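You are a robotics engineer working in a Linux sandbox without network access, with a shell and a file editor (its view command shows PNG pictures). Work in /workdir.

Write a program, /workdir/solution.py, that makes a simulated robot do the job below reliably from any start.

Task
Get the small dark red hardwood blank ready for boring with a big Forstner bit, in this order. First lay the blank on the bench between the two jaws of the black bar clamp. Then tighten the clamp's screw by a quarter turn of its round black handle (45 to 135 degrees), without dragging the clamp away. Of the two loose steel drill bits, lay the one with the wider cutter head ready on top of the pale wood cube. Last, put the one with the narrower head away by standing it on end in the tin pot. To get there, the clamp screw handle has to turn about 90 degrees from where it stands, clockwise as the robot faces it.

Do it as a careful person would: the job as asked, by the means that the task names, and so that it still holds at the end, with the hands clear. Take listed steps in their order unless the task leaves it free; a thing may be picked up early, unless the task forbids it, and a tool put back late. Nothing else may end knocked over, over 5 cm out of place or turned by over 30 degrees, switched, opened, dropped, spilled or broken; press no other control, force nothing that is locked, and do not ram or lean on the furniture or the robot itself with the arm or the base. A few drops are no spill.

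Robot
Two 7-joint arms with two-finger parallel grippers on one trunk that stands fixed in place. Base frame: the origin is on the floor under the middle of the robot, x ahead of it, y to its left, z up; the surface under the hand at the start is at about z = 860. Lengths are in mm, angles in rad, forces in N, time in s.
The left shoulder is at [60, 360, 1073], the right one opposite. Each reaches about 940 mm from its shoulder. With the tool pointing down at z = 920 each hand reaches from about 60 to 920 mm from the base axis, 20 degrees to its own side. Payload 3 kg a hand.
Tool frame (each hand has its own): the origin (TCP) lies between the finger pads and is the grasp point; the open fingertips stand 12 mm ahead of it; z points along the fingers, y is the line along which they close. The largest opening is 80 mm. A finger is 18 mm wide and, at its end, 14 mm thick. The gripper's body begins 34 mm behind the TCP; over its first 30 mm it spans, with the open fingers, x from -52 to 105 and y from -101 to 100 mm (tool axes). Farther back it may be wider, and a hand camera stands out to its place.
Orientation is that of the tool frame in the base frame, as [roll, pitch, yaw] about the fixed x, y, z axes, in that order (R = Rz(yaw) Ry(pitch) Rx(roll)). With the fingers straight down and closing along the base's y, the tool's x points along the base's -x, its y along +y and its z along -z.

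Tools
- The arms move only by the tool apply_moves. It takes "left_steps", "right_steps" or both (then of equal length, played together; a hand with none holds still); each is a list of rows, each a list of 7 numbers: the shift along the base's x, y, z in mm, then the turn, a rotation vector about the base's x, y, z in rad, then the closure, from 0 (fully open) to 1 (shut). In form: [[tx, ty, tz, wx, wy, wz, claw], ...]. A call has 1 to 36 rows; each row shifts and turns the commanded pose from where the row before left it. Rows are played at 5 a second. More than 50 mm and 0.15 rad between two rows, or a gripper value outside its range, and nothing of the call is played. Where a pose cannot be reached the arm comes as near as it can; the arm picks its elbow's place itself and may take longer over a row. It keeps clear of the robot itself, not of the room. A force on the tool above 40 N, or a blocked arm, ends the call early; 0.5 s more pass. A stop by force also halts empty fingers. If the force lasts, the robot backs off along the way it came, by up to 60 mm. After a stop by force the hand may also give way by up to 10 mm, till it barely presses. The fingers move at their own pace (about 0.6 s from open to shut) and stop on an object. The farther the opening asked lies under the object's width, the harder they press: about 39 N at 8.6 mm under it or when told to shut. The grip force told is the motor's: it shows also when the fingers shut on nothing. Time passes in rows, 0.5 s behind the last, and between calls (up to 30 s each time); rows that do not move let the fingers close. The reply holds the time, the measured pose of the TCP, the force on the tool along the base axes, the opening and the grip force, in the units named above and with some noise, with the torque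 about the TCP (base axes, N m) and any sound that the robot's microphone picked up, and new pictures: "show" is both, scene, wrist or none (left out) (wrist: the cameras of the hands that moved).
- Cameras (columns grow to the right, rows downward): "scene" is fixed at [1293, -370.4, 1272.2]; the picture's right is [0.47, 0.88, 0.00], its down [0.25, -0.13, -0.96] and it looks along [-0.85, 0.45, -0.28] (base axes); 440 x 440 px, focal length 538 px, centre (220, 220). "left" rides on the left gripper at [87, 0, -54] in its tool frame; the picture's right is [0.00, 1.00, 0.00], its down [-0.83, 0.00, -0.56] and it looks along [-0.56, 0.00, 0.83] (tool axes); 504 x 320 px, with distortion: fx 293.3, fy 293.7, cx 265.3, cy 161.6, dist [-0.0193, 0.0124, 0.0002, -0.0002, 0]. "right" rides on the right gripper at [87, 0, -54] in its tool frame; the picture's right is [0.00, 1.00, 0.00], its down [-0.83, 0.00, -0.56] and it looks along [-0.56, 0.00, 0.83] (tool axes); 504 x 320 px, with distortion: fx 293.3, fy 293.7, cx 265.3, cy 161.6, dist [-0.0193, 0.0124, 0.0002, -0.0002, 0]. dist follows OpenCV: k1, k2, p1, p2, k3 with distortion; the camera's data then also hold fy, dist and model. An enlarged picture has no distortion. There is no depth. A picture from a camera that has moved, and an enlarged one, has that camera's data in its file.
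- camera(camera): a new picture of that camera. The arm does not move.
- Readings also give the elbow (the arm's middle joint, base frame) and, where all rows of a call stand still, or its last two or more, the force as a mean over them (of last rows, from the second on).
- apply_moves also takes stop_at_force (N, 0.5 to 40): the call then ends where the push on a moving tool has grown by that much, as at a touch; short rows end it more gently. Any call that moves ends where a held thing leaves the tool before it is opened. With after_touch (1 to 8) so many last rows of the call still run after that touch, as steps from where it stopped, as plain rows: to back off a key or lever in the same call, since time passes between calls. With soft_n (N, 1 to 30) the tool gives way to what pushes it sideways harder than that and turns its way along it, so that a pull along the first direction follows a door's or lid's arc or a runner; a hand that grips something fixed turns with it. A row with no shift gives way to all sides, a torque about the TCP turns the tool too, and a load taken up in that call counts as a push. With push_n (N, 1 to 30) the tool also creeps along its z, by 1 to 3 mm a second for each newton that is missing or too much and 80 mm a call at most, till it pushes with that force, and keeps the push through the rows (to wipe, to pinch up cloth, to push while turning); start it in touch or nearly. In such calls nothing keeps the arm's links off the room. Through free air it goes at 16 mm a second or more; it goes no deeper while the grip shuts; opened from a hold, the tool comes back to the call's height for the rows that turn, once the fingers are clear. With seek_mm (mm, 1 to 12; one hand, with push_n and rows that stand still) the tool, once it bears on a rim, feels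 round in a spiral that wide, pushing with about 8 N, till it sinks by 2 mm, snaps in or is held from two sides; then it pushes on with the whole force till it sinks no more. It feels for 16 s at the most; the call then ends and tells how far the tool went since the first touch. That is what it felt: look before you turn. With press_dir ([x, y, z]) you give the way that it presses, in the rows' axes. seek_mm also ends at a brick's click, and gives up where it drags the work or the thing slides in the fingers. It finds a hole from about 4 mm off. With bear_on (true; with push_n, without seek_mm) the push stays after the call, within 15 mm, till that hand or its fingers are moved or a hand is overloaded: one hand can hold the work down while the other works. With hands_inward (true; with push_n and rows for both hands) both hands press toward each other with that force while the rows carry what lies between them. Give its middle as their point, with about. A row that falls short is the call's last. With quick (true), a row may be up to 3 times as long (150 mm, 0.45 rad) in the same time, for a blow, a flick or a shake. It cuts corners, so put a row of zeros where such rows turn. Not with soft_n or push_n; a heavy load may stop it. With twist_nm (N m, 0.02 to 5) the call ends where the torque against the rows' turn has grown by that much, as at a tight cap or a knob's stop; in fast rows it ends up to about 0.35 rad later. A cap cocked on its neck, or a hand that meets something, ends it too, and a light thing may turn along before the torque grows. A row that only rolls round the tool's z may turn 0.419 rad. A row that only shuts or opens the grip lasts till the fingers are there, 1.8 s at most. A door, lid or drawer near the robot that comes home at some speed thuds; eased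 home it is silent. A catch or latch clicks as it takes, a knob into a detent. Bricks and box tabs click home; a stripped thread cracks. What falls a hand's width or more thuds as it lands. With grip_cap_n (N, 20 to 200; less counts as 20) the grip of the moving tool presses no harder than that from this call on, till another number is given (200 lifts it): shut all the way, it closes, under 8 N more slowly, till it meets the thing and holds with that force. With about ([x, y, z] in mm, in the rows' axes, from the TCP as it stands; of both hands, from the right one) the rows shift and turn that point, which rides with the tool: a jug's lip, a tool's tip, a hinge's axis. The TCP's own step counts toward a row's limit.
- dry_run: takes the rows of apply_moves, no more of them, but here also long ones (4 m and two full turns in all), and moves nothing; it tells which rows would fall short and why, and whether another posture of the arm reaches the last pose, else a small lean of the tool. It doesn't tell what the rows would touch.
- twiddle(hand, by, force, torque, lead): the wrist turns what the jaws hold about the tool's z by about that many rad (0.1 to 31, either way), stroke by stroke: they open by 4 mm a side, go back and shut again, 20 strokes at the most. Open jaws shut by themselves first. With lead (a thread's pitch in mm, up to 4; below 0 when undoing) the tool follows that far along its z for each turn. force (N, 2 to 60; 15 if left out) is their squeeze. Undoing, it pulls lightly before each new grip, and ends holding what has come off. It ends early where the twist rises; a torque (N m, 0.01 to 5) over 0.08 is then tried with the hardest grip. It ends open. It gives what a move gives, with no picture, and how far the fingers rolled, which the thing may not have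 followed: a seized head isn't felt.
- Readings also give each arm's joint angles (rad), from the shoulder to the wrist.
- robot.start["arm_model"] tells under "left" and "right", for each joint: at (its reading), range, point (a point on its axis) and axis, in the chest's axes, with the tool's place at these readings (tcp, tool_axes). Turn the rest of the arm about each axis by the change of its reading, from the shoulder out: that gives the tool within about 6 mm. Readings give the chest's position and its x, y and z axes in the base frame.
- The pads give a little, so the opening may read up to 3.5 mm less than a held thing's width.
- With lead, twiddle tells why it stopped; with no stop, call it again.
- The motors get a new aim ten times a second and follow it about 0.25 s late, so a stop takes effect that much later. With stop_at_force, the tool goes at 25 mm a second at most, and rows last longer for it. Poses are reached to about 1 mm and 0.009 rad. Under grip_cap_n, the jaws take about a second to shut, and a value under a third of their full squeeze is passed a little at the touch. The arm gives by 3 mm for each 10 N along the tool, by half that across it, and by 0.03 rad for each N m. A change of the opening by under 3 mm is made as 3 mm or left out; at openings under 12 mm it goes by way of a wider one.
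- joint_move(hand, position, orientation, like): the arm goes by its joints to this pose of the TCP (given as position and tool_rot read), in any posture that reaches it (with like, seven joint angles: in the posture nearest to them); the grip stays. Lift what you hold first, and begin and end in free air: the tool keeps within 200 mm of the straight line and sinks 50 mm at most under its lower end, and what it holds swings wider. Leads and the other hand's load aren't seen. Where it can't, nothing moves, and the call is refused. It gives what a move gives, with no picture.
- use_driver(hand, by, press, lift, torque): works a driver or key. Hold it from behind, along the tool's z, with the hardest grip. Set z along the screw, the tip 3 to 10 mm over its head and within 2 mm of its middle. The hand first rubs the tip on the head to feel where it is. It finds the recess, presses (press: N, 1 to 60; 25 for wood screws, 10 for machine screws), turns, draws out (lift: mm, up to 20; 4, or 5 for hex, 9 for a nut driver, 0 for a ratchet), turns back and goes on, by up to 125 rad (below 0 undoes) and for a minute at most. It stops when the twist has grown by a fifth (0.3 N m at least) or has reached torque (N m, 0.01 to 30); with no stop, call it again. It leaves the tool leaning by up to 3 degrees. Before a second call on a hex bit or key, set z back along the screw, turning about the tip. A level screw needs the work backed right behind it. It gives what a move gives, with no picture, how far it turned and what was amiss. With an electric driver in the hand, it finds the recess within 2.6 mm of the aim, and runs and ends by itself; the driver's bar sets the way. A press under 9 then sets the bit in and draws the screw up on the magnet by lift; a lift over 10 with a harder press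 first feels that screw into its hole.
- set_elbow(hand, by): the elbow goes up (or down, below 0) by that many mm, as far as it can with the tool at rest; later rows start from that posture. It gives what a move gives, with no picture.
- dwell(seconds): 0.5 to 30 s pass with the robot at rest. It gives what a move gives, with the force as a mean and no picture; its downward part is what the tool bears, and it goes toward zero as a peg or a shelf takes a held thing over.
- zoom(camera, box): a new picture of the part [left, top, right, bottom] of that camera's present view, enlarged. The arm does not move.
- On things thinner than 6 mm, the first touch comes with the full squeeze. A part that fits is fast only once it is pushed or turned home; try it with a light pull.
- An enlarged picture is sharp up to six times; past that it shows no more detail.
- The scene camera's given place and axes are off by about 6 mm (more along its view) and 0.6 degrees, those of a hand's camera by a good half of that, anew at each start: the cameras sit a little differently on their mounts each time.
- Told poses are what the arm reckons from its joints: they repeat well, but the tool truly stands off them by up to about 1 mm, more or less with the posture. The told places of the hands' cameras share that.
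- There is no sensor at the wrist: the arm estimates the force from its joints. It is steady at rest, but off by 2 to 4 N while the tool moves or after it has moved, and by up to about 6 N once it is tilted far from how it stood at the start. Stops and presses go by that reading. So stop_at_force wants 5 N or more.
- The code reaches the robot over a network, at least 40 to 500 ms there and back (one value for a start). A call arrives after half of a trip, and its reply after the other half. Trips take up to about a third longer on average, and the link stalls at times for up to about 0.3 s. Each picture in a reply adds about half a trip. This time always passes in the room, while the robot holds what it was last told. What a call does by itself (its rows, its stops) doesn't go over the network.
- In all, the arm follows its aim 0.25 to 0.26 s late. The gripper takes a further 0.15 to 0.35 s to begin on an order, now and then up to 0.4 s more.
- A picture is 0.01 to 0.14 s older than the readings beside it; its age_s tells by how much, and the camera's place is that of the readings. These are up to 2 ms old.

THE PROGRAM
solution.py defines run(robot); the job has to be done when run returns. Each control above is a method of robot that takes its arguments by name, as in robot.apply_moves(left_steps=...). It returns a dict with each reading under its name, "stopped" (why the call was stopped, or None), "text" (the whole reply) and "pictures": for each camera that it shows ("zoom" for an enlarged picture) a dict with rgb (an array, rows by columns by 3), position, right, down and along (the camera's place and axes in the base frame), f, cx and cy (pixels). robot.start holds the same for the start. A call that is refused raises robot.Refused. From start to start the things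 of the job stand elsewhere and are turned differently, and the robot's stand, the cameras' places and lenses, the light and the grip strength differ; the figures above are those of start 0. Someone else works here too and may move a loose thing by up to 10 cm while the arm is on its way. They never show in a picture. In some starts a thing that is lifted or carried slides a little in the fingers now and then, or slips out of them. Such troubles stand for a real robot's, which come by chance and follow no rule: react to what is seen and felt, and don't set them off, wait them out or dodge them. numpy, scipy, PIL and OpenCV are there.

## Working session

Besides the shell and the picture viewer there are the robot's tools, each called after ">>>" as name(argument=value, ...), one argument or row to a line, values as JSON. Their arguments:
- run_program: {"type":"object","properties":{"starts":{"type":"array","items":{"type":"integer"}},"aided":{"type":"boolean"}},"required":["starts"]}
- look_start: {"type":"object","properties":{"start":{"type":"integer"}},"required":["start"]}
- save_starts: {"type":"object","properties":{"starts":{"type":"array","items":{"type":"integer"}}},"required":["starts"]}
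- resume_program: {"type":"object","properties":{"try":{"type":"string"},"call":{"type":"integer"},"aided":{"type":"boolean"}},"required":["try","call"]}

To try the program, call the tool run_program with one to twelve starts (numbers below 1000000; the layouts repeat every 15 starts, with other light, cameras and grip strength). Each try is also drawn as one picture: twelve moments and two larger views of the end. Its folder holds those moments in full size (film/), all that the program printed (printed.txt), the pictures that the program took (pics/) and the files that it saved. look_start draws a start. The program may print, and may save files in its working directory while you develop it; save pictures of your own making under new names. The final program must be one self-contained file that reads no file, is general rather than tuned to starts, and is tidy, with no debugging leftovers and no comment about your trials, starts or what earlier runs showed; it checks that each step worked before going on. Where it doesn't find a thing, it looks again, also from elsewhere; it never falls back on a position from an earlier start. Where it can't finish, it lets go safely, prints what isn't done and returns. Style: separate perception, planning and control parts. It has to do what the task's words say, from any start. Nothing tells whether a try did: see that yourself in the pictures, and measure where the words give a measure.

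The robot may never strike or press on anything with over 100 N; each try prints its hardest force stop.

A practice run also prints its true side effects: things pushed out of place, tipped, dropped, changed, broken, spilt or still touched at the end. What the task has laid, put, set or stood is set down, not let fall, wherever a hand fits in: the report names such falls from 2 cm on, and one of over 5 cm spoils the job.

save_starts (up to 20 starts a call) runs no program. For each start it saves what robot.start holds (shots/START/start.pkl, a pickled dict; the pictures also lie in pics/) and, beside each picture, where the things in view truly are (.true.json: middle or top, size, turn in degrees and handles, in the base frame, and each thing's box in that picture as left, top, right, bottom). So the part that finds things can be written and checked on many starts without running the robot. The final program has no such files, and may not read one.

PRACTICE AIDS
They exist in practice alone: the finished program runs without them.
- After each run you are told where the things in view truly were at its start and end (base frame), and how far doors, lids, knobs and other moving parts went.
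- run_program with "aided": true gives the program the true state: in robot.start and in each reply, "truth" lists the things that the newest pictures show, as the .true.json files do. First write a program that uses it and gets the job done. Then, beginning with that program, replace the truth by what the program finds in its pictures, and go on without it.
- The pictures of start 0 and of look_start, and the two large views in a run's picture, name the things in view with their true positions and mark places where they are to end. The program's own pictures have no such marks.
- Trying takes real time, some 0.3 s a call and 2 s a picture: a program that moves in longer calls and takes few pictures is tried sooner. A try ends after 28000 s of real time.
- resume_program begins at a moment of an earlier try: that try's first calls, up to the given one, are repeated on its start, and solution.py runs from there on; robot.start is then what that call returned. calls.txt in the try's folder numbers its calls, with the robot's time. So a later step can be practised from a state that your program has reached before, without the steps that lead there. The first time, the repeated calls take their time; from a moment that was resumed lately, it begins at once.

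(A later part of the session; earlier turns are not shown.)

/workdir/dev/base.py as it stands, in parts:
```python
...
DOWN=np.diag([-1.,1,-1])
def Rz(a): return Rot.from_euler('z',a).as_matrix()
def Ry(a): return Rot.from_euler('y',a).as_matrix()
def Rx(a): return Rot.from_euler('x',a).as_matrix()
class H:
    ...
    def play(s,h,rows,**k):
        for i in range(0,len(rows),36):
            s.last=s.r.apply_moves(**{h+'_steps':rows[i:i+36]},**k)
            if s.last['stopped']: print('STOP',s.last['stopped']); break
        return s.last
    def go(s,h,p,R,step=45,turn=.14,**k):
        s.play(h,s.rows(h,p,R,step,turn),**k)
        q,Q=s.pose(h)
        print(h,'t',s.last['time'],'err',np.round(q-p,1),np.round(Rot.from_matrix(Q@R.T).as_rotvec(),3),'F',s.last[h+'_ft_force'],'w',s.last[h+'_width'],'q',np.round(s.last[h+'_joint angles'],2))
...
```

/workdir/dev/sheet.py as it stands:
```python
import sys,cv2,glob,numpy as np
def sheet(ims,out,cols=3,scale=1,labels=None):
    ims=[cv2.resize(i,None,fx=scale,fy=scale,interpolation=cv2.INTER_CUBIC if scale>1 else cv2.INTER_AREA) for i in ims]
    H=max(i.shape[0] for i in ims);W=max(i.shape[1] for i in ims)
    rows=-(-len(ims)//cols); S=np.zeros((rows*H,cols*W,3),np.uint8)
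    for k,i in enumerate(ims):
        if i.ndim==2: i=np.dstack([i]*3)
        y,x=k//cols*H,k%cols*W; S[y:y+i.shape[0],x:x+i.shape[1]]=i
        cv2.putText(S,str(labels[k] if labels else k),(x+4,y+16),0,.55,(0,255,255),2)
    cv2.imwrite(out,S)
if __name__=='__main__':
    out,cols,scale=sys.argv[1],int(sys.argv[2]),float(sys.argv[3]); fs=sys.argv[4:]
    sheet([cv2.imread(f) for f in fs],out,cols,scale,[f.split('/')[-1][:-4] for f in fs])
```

>>> run_program(
  starts=[0,2],
  aided=true,
)

```text
start 0: the program ran to its end; ended at 39 s after 27 calls; force stops 0; side effects: none; picture: runs/006_start0/film.png
truly, at the start (base frame, mm): red hardwood blank middle [600.0, 118.0, 870.0], turned 24.0 degrees; clamp jaws top [585.0, 186.0, 859.0], turned 180.0 degrees; clamp screw handle middle [427.0, 184.0, 874.0], turned to 0.0 degrees (shut 0.0, open 2880.0); 35 mm Forstner bit middle [508.0, 58.0, 872.0], turned -90.0 degrees; marked block top top [465.0, -56.0, 925.0], turned -118.0 degrees; 20 mm Forstner bit middle [713.0, 89.0, 868.0], turned -90.0 degrees; tin pot middle [897.0, -14.0, 910.0], turned 67.0 degrees; clamp release tab middle [473.0, 238.0, 875.0], turned to -0.0 degrees (shut 0.0, open 7.0); sliding jaw middle [499.0, 231.0, 875.0], slid to -0.0 (shut 100.0, open -60.0); green marker middle [518.0, -157.0, 866.0], turned -118.0 degrees; opener plate middle [577.0, -107.0, 861.0], turned -70.0 degrees; swivel pad middle [528.0, 184.0, 874.0], slid to 0.0 (shut -1.0, open 25.0); orange marker cap middle [606.0, -73.0, 866.0], turned -169.0 degrees; bar clamp middle [537.0, 216.0, 875.0], turned 180.0 degrees; marked wood block middle [465.0, -56.0, 893.0], turned -118.0 degrees; opener plate middle [663.0, -57.0, 863.0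], turned -20.0 degrees
truly, at the end (base frame, mm): red hardwood blank middle [600.0, 118.0, 870.0], turned 24.0 degrees; clamp jaws top [585.0, 186.0, 859.0], turned 180.0 degrees; clamp screw handle middle [427.0, 184.0, 874.0], turned to 0.0 degrees (shut 0.0, open 2880.0); 35 mm Forstner bit middle [508.0, 58.0, 872.0], turned -90.0 degrees; marked block top top [465.0, -56.0, 925.0], turned -118.0 degrees; 20 mm Forstner bit middle [900.0, -12.0, 909.0], turned -171.0 degrees; tin pot middle [897.0, -14.0, 910.0], turned 66.0 degrees; black tape wad middle [758.0, 44.0, 863.0], turned -76.0 degrees; parts bag middle [709.0, -27.0, 862.0]; opener plate middle [699.0, -32.0, 863.0], turned -130.0 degrees; opener plate middle [663.0, -57.0, 863.0], turned -20.0 degrees; opener plate middle [653.0, -3.0, 863.0], turned 110.0 degrees; milky empty bag middle [879.0, 177.0, 862.0]; orange marker cap middle [606.0, -73.0, 866.0], turned -169.0 degrees; steel marking rule middle [1065.0, 80.0, 860.0], turned -90.0 degrees; clamp release tab middle [473.0, 238.0, 875.0], turned to -0.0 degrees (shut 0.0, open 7.0)
truly, parts that move: clamp screw handle turns from 0 (shut) to 2880 (open) degrees: 0 at the start, 0 to 0 on the way, 0 at the end; clamp release tab turns from 0 (shut) to 7 (open) degrees: -0 at the start, -0 to -0 on the way, -0 at the end; sliding jaw slides from 100 (shut) to -60 (open) mm: -0 at the start, -0 to -0 on the way, -0 at the end; swivel pad slides from -1 (shut) to 25 (open) mm: 0 at the start, 0 to 0 on the way, 0 at the end
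  0.26  1.49 -0.94  0.72 -1.61]
grip 18.5 38.5 [0.0, 0.2, 0.5] [671.6, 97.6, 875.3]
     20 mm Forstner bit [714.0, 89.0, 868.0] -89.0 94 [852.0, 883.0]
     tin pot [897.0, -14.0, 910.0] 67.0 0 [860.0, 960.0]
right t 14.1 err [-0.2 -0.  -0.2] [-0.     0.002 -0.005] F [-1.3, 1.9, -1.4] w 18.5 q [ 0.47  0.71  0.3   1.5  -0.88  0.8  -1.68]
     20 mm Forstner bit [714.0, 89.0, 927.0] -89.0 94 [912.0, 943.0]
     tin pot [897.0, -14.0, 910.0] 67.0 0 [860.0, 960.0]
right t 16.7 err [-0.4  0.2 -0.5] [0.003 0.006 0.001] F [0.8, 0.4, -0.1] w 18.5 q [ 0.12  0.54  0.36  1.35 -0.18  1.3  -1.5 ]
right t 19.8 err [-0.2  0.6 -0.8] [-0.003 -0.001  0.008] F [2.4, 0.8, -0.1] w 18.5 q [ 0.3   0.51  0.13  1.36 -0.07  1.28  0.03]
     20 mm Forstner bit [680.0, -103.0, 1041.0] 176.0 124 [1005.0, 1076.0]
     tin pot [897.0, -14.0, 910.0] 67.0 0 [860.0, 960.0]
right t 22.1 err [-0.4  0.7  1.9] [ 0.     0.002 -0.001] F [-2.4, 0.9, -0.5] w 18.5 q [ 0.34  0.9   0.07  1.12 -0.14  0.15  0.1 ]
     20 mm Forstner bit [896.0, -13.0, 1025.0] -173.0 179 [980.0, 1071.0]
     tin pot [897.0, -14.0, 910.0] 67.0 0 [860.0, 960.0]
right t 23.6 err [ 0.5 -0.7 -1.6] [-0.001  0.001 -0.001] F [-3.5, 0.9, -0.3] w 18.5 q [ 0.35  1.05  0.04  1.07 -0.15  0.04  0.11]
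     20 mm Forstner bit [901.0, -13.0, 939.0] -173.0 179 [893.0, 984.0]
     tin pot [897.0, -14.0, 910.0] 67.0 0 [860.0, 960.0]
[897.8, -14.7, 961.5] [-4.0, 2.4, -0.3]
     20 mm Forstner bit [901.0, -13.0, 917.0] -173.0 179 [871.0, 963.0]
     tin pot [897.0, -14.0, 910.0] 67.0 0 [860.0, 960.0]
grip 26.6 0.1 [-4.4, 1.2, 2.0] [897.4, -14.4, 963.2]
     20 mm Forstner bit [900.0, -12.0, 909.0] -171.0 180 [864.0, 955.0]
     tin pot [897.0, -14.0, 910.0] 66.0 0 [860.0, 960.0]
right t 30.1 err [ 0.3 -0.2 -1.8] [ 0.     0.002 -0.   ] F [-3.1, 1.9, 0.0] w 26.6 q [ 0.35  1.03  0.04  1.08 -0.14  0.06  0.1 ]
right t 32.2 err [-0.9  0.3  1. ] [ 0.002 -0.004  0.001] F [0.3, 0.6, 1.1] w 26.6 q [ 0.33  0.81  0.12  0.85 -0.09  1.38  0.03]
     20 mm Forstner bit [900.0, -12.0, 909.0] -171.0 180 [864.0, 955.0]
     tin pot [897.0, -14.0, 910.0] 66.0 0 [860.0, 960.0]
right t 34.0 err [-21.4  -8.   -0.9] [ 0.075 -0.032 -1.178] F [0.2, 0.5, -0.4] w 26.6 q [ 0.34  1.03  0.16  0.47 -0.12  1.57 -0.4 ]
right t 38.6 err [-0.1 -0.2 -0.9] [-0.002  0.002  0.008] F [-0.6, 1.1, 0.3] w 26.6 q [ 0.16  0.78  0.36  1.14 -0.35  0.67 -2.99]
     20 mm Forstner bit [900.0, -12.0, 909.0] -171.0 180 [864.0, 955.0]
     tin pot [897.0, -14.0, 910.0] 66.0 0 [860.0, 960.0]

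start 2: the program ran to its end; ended at 41 s after 27 calls; force stops 1, the hardest at 40 N; side effects: none; picture: runs/006_start2/film.png
truly, at the start (base frame, mm): red hardwood blank middle [636.0, 11.0, 870.0], turned 83.0 degrees; clamp jaws top [635.0, 186.0, 859.0], turned 180.0 degrees; clamp screw handle middle [477.0, 184.0, 874.0], turned to 0.0 degrees (shut 0.0, open 2880.0); 35 mm Forstner bit middle [558.0, 58.0, 872.0], turned -90.0 degrees; marked block top top [541.0, -63.0, 925.0], turned 85.0 degrees; 20 mm Forstner bit middle [763.0, 89.0, 868.0], turned -90.0 degrees; tin pot middle [748.0, 350.0, 910.0], turned -7.0 degrees; Forstner bit middle [690.0, 600.0, 1179.0], turned to 0.0 degrees (shut 0.0, open 360.0); marked wood block middle [541.0, -63.0, 893.0], turned 85.0 degrees; green marker middle [568.0, -157.0, 866.0], turned -118.0 degrees; clamp release tab middle [523.0, 237.0, 875.0], turned to -0.0 degrees (shut 0.0, open 7.0); opener plate middle [627.0, -107.0, 861.0], turned -70.0 degrees; orange marker cap middle [656.0, -73.0, 866.0], turned -169.0 degrees; drill table middle [689.0, 607.0, 1000.0], slid to -0.0 (shut -4.0, open 60.0); sliding jaw middle [549.0, 230.0, 875.0], slid to -0.0 (shut 100.0, open -60.0); sanding block middle [515.0, 570.0, 875.0], turned -84.0 degrees
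truly, at the end (base frame, mm): red hardwood blank middle [636.0, 11.0, 870.0], turned 83.0 degrees; clamp jaws top [635.0, 186.0, 859.0], turned 180.0 degrees; clamp screw handle middle [477.0, 184.0, 874.0], turned to 0.0 degrees (shut 0.0, open 2880.0); 35 mm Forstner bit middle [558.0, 58.0, 872.0], turned -90.0 degrees; marked block top top [541.0, -63.0, 925.0], turned 85.0 degrees; 20 mm Forstner bit middle [752.0, 348.0, 909.0], turned 164.0 degrees; tin pot middle [748.0, 350.0, 910.0], turned -7.0 degrees; bar clamp middle [587.0, 216.0, 875.0], turned 180.0 degrees; drill table middle [689.0, 607.0, 1000.0], slid to -0.0 (shut -4.0, open 60.0); sliding jaw middle [549.0, 230.0, 875.0], slid to -0.0 (shut 100.0, open -60.0); swivel pad middle [578.0, 184.0, 874.0], slid to 0.0 (shut -1.0, open 25.0); clamp release tab middle [523.0, 237.0, 875.0], turned to -0.0 degrees (shut 0.0, open 7.0); opener plate middle [910.0, 240.0, 861.0], turned -60.0 degrees; sanding block middle [515.0, 570.0, 875.0], turned -84.0 degrees; milky empty bag middle [929.0, 177.0, 862.0]; cross screwdriver middle [920.0, 580.0, 875.0], turned -86.0 degrees
truly, parts that move: clamp screw handle turns from 0 (shut) to 2880 (open) degrees: 0 at the start, 0 to 0 on the way, 0 at the end; Forstner bit turns from 0 (shut) to 360 (open) degrees: 0 at the start, 0 to 0 on the way, 0 at the end; clamp release tab turns from 0 (shut) to 7 (open) degrees: -0 at the start, -0 to -0 on the way, -0 at the end; drill table slides from -4 (shut) to 60 (open) mm: -0 at the start, -0 to -0 on the way, -0 at the end; sliding jaw slides from 100 (shut) to -60 (open) mm: -0 at the start, -0 to -0 on the way, -0 at the end; swivel pad slides from -1 (shut) to 25 (open) mm: 0 at the start, 0 to 0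 on the way, 0 at the end
 2.1] w 35.5 q [ 0.3   0.62  0.03  1.89 -0.58  0.13 -2.48]
grip 18.5 42.9 [-0.4, -0.4, 1.1] [722.3, 97.2, 875.5]
     20 mm Forstner bit [764.0, 88.0, 868.0] -88.0 94 [853.0, 883.0]
     tin pot [748.0, 350.0, 910.0] -7.0 0 [860.0, 960.0]
left t 15.4 err [ 0.   0.6 -0.3] [-0.001  0.002  0.001] F [-0.9, 0.2, -0.3] w 18.5 q [ 0.22  0.5   0.14  1.92 -0.52  0.23 -2.56]
     20 mm Forstner bit [763.0, 90.0, 927.0] -87.0 94 [912.0, 942.0]
     tin pot [748.0, 350.0, 910.0] -7.0 0 [860.0, 960.0]
left t 19.1 err [-1.   0.2  0.2] [-0. -0. -0.] F [-0.5, -0.3, -0.3] w 18.5 q [ 0.07 -0.18 -0.05  2.27 -0.01  1.04 -1.59]
left t 22.3 err [0.9 0.1 0.2] [-0.004  0.002 -0.007] F [-1.7, 0.5, 0.0] w 18.5 q [-0.05 -0.17  0.06  2.26  0.02  1.05 -0.02]
     20 mm Forstner bit [515.0, 352.0, 1042.0] 153.0 123 [1007.0, 1078.0]
     tin pot [748.0, 350.0, 910.0] -7.0 0 [860.0, 960.0]
left t 24.8 err [ 0.1 -0.1 -0.1] [-0.002  0.005  0.003] F [-1.0, 0.4, -1.6] w 18.5 q [ 0.1   0.24 -0.11  2.22 -0.12 -0.29  0.13]
     20 mm Forstner bit [747.0, 348.0, 1027.0] 164.0 178 [981.0, 1073.0]
     tin pot [748.0, 350.0, 910.0] -7.0 0 [860.0, 960.0]
left t 26.1 err [-0.5  0.4  0.5] [-0.001 -0.008  0.003] F [-0.6, 1.9, -0.2] w 18.5 q [ 0.06  0.44 -0.06  2.2  -0.04 -0.48  0.06]
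     20 mm Forstner bit [752.0, 349.0, 942.0] 164.0 179 [896.0, 987.0]
     tin pot [748.0, 350.0, 910.0] -7.0 0 [860.0, 960.0]
[747.8, 350.5, 963.8] [0.1, 1.9, 0.5]
     20 mm Forstner bit [752.0, 349.0, 920.0] 164.0 179 [875.0, 966.0]
     tin pot [748.0, 350.0, 910.0] -7.0 0 [860.0, 960.0]
grip 26.5 0.2 [0.0, 2.1, 1.4] [747.8, 350.5, 963.7]
     20 mm Forstner bit [752.0, 348.0, 909.0] 164.0 180 [864.0, 955.0]
     tin pot [748.0, 350.0, 910.0] -7.0 0 [860.0, 960.0]
left t 32.5 err [-0.7 -0.8 -1.2] [ 0.    -0.004  0.002] F [0.2, -0.1, -0.1] w 26.5 q [ 0.07  0.41 -0.06  2.2  -0.04 -0.45  0.05]
left t 34.6 err [0.4 0.9 1.1] [-0.009  0.002 -0.002] F [-0.9, 0.1, 0.6] w 26.5 q [-0.14  0.    0.15  2.06  0.01  0.98 -0.01]
     20 mm Forstner bit [752.0, 348.0, 909.0] 164.0 180 [864.0, 955.0]
     tin pot [748.0, 350.0, 910.0] -7.0 0 [860.0, 960.0]
left t 38.0 err [ 1.2  0.4 -0.4] [-0.002 -0.003 -0.003] F [-1.6, 0.2, 0.6] w 26.5 q [-0.17  0.15  0.19  1.86 -0.03  1.13 -1.58]
left t 41.1 err [-1.  -1.  -0.5] [ 0.003 -0.     0.005] F [-1.1, 0.9, -0.1] w 26.5 q [-0.23  0.06  0.25  2.21 -0.06  0.27 -3.1 ]
     20 mm Forstner bit [752.0, 348.0, 909.0] 164.0 180 [864.0, 955.0]
     tin pot [748.0, 350.0, 910.0] -7.0 0 [860.0, 960.0]
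```

```bash
cd /workdir; head -8 runs/006_start2/printed.txt | cut -c1-250; head -6 runs/006_start0/printed.txt | cut -c1-250;  python3 dev/sheet.py dev/s.png 5 .75 $(ls runs/006_start0/pics/*.png | grep -v 000_) $(ls runs/006_start2/pics/*.png | grep -v 000_ | tail -5)
```

```text
right t 2.7 err [ 1.2  0.3 -0.1] [-0.001  0.    -0.001] F [-0.9, 0.8, 0.5] w 80.1 q [ 0.17 -0.69 -0.06  2.37 -0.04  1.45  0.13]
left t 5.8 err [-0.5 -0.4 -0.2] [ 0.002  0.004 -0.006] F [-1.9, 0.6, 1.1] w 35.5 q [ 0.37  0.15  0.08  1.85 -0.01  1.14 -1.14]
left t 9.1 err [ 0.  -0.  -0.3] [-0.004  0.005  0.004] F [-1.7, 1.7, 0.3] w 35.5 q [ 0.17  0.37  0.2   1.99 -0.47  0.3  -2.59]
left t 10.6 err [ 0.4 -0.   0.7] [-0.003  0.    -0.002] F [0.0, 0.8, 0.8] w 35.5 q [ 0.28  0.58  0.06  1.91 -0.55  0.16 -2.51]
STOP stopped in row 3 (left hand): the force on the tool passed its limit at 40 N (the readings are from after the stop); the commanded pose is now the measured one
left t 12.2 err [ 0.2 -0.8  0.1] [-0.003  0.    -0.002] F [-1.1, -0.1, 2.1] w 35.5 q [ 0.3   0.62  0.03  1.89 -0.58  0.13 -2.48]
grip 18.5 42.9 [-0.4, -0.4, 1.1] [722.3, 97.2, 875.5]
     20 mm Forstner bit [764.0, 88.0, 868.0] -88.0 94 [853.0, 883.0]
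left t 2.1 err [ 1.3 -0.5  0.6] [ 0.    -0.    -0.001] F [0.2, 0.1, -0.6] w 79.9 q [ 0.04 -0.69  0.04  2.37  0.02  1.46  0.07]
right t 5.2 err [-0.8 -0.  -0.3] [-0.002 -0.001  0.001] F [0.1, 0.6, 1.2] w 35.9 q [ 0.44  0.54  0.36  1.32 -0.19  1.32 -0.8 ]
right t 8.1 err [-0.7 -0.6 -0.5] [-0.005 -0.     0.001] F [-1.0, 0.6, -0.2] w 35.9 q [ 0.46  0.6   0.33  1.56 -0.84  0.85 -1.7 ]
right t 9.8 err [1.  0.6 0.3] [ 0.003 -0.001 -0.004] F [-0.8, 1.5, 0.5] w 35.9 q [ 0.48  0.77  0.27  1.49 -0.92  0.75 -1.62]
right t 11.1 err [-0.4 -0.3  0. ] [ 0.003 -0.001  0.005] F [0.1, 0.3, 0.6] w 35.9 q [ 0.49  0.8   0.26  1.49 -0.94  0.72 -1.61]
grip 18.5 38.5 [0.0, 0.2, 0.5] [671.6, 97.6, 875.3]
```

View /workdir/dev/s.png

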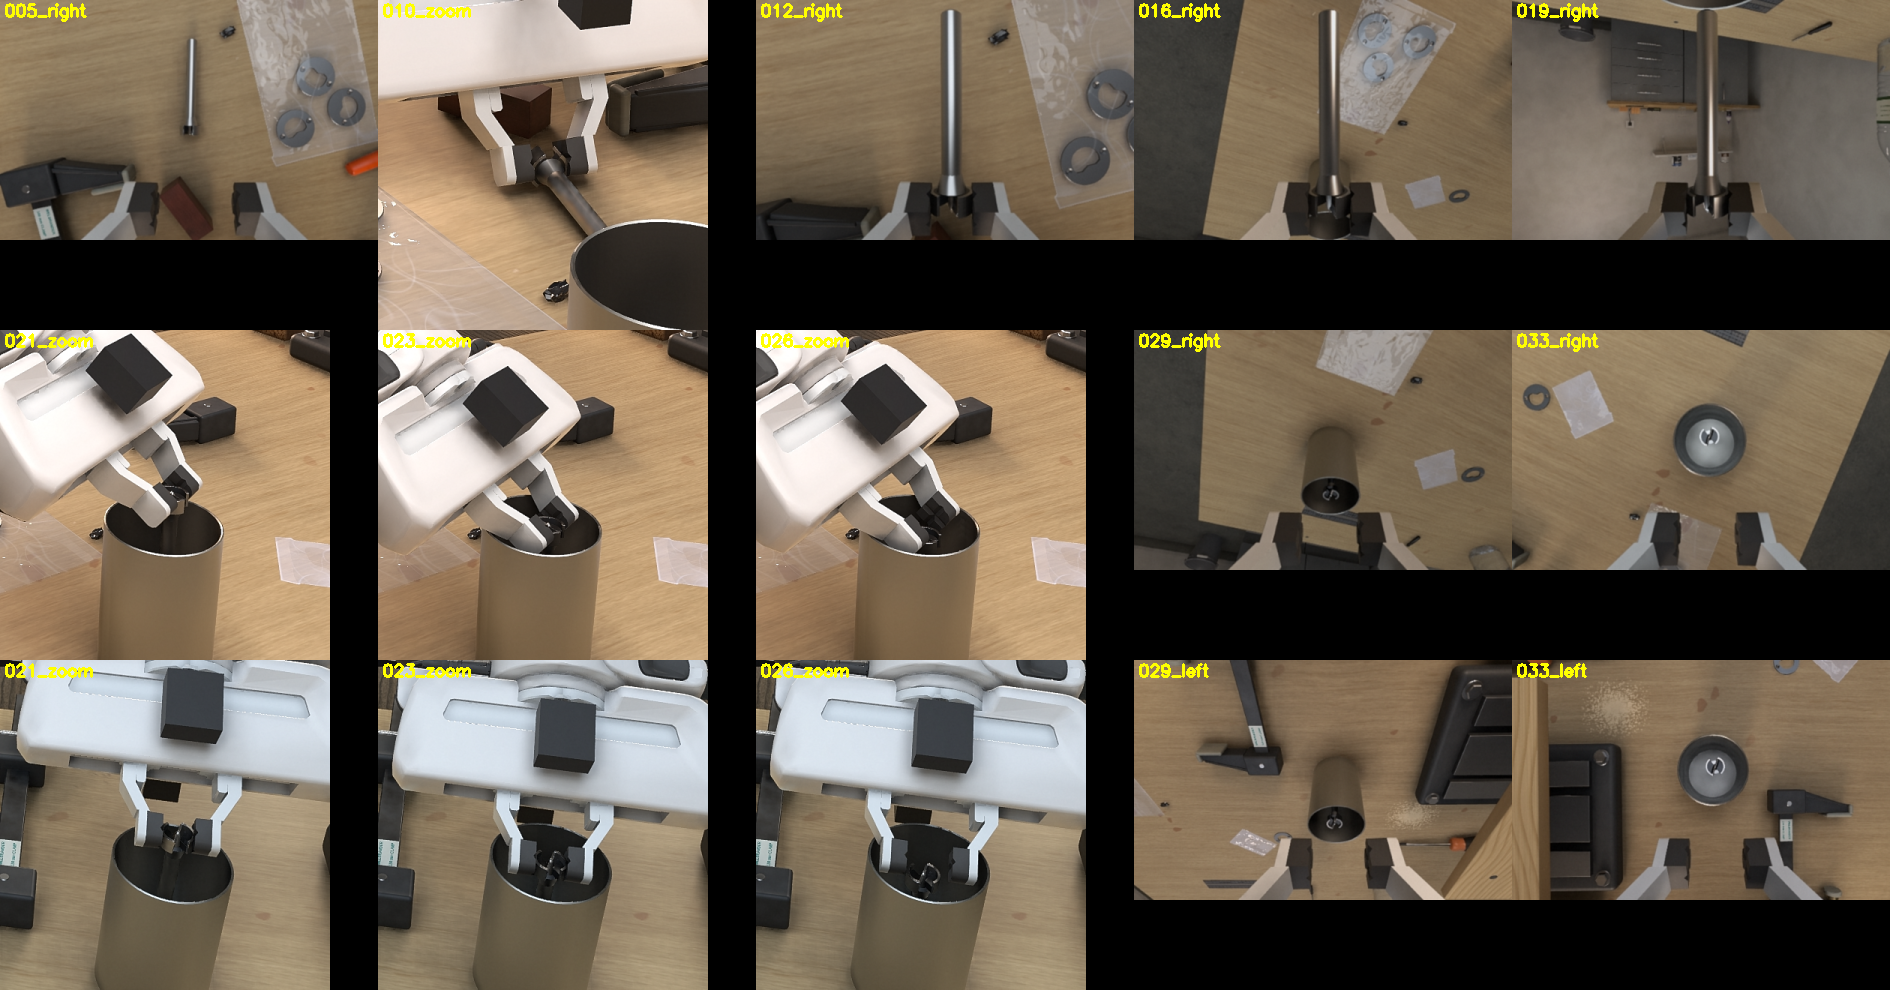

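```bash
cd /workdir; cat > dev/e5.py <<'E'
def run(robot):
    import builtins
    h=H(robot); L='left'; out=[]
    h.go('right',[330,-400,1200],DOWN)
    for P,yaw,pitch,roll,claw in [([500,330],0,0,0,.5),([620,340],0,0,0,.5),([680,330],-3.1,30,0,.55),([680,330],-3.1,38,0,.55),([620,340],0,0,12,.5)]:
        R=Rz(yaw)@Rx(np.radians(roll))@Ry(np.radians(pitch))@DOWN
        h.claw[L]=claw
        if abs(yaw)>2 and h.last['left_joint angles'][6]>-1 or abs(yaw)<2 and h.last['left_joint angles'][6]<-1: h.go(L,[560,300,1000],Rz(-1.55)@DOWN)
        h.go(L,P+[960],R)
        r=h.play(L,[[0,0,-10,0,0,0,claw]]*7,stop_at_force=8); out.append(('free',r['stopped'],r['left_position'][2],r['left_ft_force']))
        r=h.play(L,[[0,0,-2,0,0,0,claw]]*14,stop_at_force=8); out.append(('touch',pitch,roll,r['stopped'] and r['stopped'][:18],r['left_position'][2],r['left_ft_force'],r['left_tool_rot']))
        for k in range(2):
            r=h.play(L,[[0,0,-1.,0,0,0,claw]]*2); out.append(('   more',r['left_position'][2],r['left_ft_force']))
        h.go(L,P+[960],R)
    for o in out: print(o)
E
cat dev/base.py dev/e5.py > solution.py
```

```text
(no output)
```

>>> run_program(
  starts=[0],
  aided=true,
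)

```text
start 0: the program ran to its end; ended at 68 s after 33 calls; force stops 0; side effects: none; picture: runs/007_start0/film.png
truly, at the start (base frame, mm): red hardwood blank middle [600.0, 118.0, 870.0], turned 24.0 degrees; clamp jaws top [585.0, 186.0, 859.0], turned 180.0 degrees; clamp screw handle middle [427.0, 184.0, 874.0], turned to 0.0 degrees (shut 0.0, open 2880.0); 35 mm Forstner bit middle [508.0, 58.0, 872.0], turned -90.0 degrees; marked block top top [465.0, -56.0, 925.0], turned -118.0 degrees; 20 mm Forstner bit middle [713.0, 89.0, 868.0], turned -90.0 degrees; tin pot middle [897.0, -14.0, 910.0], turned 67.0 degrees; clamp release tab middle [473.0, 238.0, 875.0], turned to -0.0 degrees (shut 0.0, open 7.0); sliding jaw middle [499.0, 231.0, 875.0], slid to -0.0 (shut 100.0, open -60.0); green marker middle [518.0, -157.0, 866.0], turned -118.0 degrees; opener plate middle [577.0, -107.0, 861.0], turned -70.0 degrees; swivel pad middle [528.0, 184.0, 874.0], slid to 0.0 (shut -1.0, open 25.0); orange marker cap middle [606.0, -73.0, 866.0], turned -169.0 degrees; bar clamp middle [537.0, 216.0, 875.0], turned 180.0 degrees; marked wood block middle [465.0, -56.0, 893.0], turned -118.0 degrees; opener plate middle [663.0, -57.0, 863.0], turned -20.0 degrees
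truly, at the end (base frame, mm): red hardwood blank middle [600.0, 118.0, 870.0], turned 24.0 degrees; clamp jaws top [585.0, 186.0, 859.0], turned 180.0 degrees; clamp screw handle middle [427.0, 184.0, 874.0], turned to 0.0 degrees (shut 0.0, open 2880.0); 35 mm Forstner bit middle [508.0, 58.0, 872.0], turned -90.0 degrees; marked block top top [465.0, -56.0, 925.0], turned -118.0 degrees; 20 mm Forstner bit middle [713.0, 89.0, 868.0], turned -90.0 degrees; tin pot middle [897.0, -14.0, 910.0], turned 67.0 degrees; bar clamp middle [537.0, 216.0, 875.0], turned 180.0 degrees; sliding jaw middle [499.0, 231.0, 875.0], slid to -0.0 (shut 100.0, open -60.0); clamp release tab middle [473.0, 238.0, 875.0], turned to -0.0 degrees (shut 0.0, open 7.0); swivel pad middle [528.0, 184.0, 874.0], slid to 0.0 (shut -1.0, open 25.0); drill table middle [639.0, 607.0, 1000.0], slid to -0.0 (shut -4.0, open 60.0); opener plate middle [860.0, 240.0, 861.0], turned -60.0 degrees; sanding block middle [465.0, 570.0, 875.0], turned -84.0 degrees; milky empty bag middle [879.0, 177.0, 862.0]; black tape wad middle [758.0, 44.0, 863.0], turned -76.0 degrees
truly, parts that move: clamp screw handle turns from 0 (shut) to 2880 (open) degrees: 0 at the start, 0 to 0 on the way, 0 at the end; clamp release tab turns from 0 (shut) to 7 (open) degrees: -0 at the start, -0 to -0 on the way, -0 at the end; sliding jaw slides from 100 (shut) to -60 (open) mm: -0 at the start, -0 to -0 on the way, -0 at the end; swivel pad slides from -1 (shut) to 25 (open) mm: 0 at the start, 0 to 0 on the way, 0 at the end; drill table slides from -4 (shut) to 60 (open) mm: -0 at the start, -0 to -0 on the way, -0 at the end
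] [ 0.    -0.004  0.002] F [0.6, -0.8, -0.7] w 35.9 q [-0.01 -0.04  0.13  2.32  0.01  0.87 -1.44]
left t 32.0 err [ 0.4 -0.5  0. ] [ 0.007 -0.     0.003] F [1.5, -2.7, 0.2] w 35.9 q [-0.15  0.24  0.16  2.27 -0.48  0.13 -2.65]
STOP stopped in row 11 (left hand): the force on the tool changed by as much as was asked; the commanded pose now lies on the row's line, as far along as the tool got
left t 41.6 err [-0.4  0.1 -4.3] [ 0.006  0.004 -0.003] F [1.3, -0.4, -1.7] w 35.9 q [-0.22  0.25  0.21  2.27 -0.53  0.12 -2.62]
left t 42.7 err [0.8 0.4 0.7] [-0.003  0.002  0.001] F [0.2, -0.8, 0.5] w 35.9 q [ 0.13  0.26 -0.21  2.27 -0.89 -0.08 -2.24]
STOP stopped in row 11 (left hand): the force on the tool changed by as much as was asked; the commanded pose now lies on the row's line, as far along as the tool got
left t 52.3 err [-0.1 -0.9 -4.3] [-0.001 -0.004 -0.003] F [2.4, -1.7, 2.2] w 35.9 q [ 0.16  0.28 -0.26  2.26 -0.98 -0.1  -2.15]
left t 55.4 err [0.3 1.7 0.5] [-0.006 -0.002  0.005] F [0.3, -2.5, -1.7] w 40.0 q [ 0.13 -0.04 -0.02  2.32  0.    0.87 -1.43]
left t 58.5 err [-0.4  0.9 -1.3] [-0.002  0.007 -0.006] F [-0.2, 0.4, 0.2] w 40.0 q [ 0.16  0.19 -0.08  2.13 -0.26  0.86  0.25]
STOP stopped in row 9 (left hand): the force on the tool changed by as much as was asked; the commanded pose now lies on the row's line, as far along as the tool got
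left t 67.6 err [-0.1 -0.2 -4.6] [0.009 0.    0.002] F [-1.0, -0.5, -0.5] w 40.0 q [ 0.24  0.2  -0.15  2.14 -0.25  0.85  0.26]
('free', None, 889.7, [0.2, -0.1, 0.2])
('touch', 0, 0, 'stopped in row 12 ', 872.6, [1.0, -1.1, 1.6], [-3.142, 0.0, 3.141])
('   more', 872.5, [-0.7, -0.9, 6.7])
('   more', 872.5, [-2.7, -0.7, 11.4])
('free', None, 889.6, [-2.4, 0.1, -0.2])
('touch', 0, 0, 'stopped in row 12 ', 872.4, [-0.7, 0.0, 0.5], [-3.141, 0.0, -3.142])
('   more', 872.4, [-2.3, 0.2, 4.5])
('   more', 872.4, [-4.2, 0.4, 9.0])
('free', None, 889.5, [1.8, -0.7, 1.4])
('touch', 30, 0, 'stopped in row 11 ', 875.0, [0.6, -1.0, 0.8], [3.141, -0.527, 0.047])
('   more', 875.0, [0.3, -0.8, 5.0])
('   more', 875.0, [-3.6, 0.8, 9.7])
('free', None, 890.3, [0.5, -1.2, 1.4])
('touch', 38, 0, 'stopped in row 11 ', 875.3, [0.4, -2.4, 1.4], [3.14, -0.658, 0.044])
('   more', 875.3, [-1.4, -3.7, 4.9])
('   more', 875.3, [-1.8, -3.2, 8.7])
('free', None, 889.0, [-0.6, 0.7, 1.5])
('touch', 0, 12, 'stopped in row 9 (', 879.3, [-1.2, 1.0, 0.8], [2.936, -0.007, 3.131])
('   more', 879.2, [-2.4, 1.0, 4.5])
('   more', 879.0, [-5.2, -0.1, 8.9])
```

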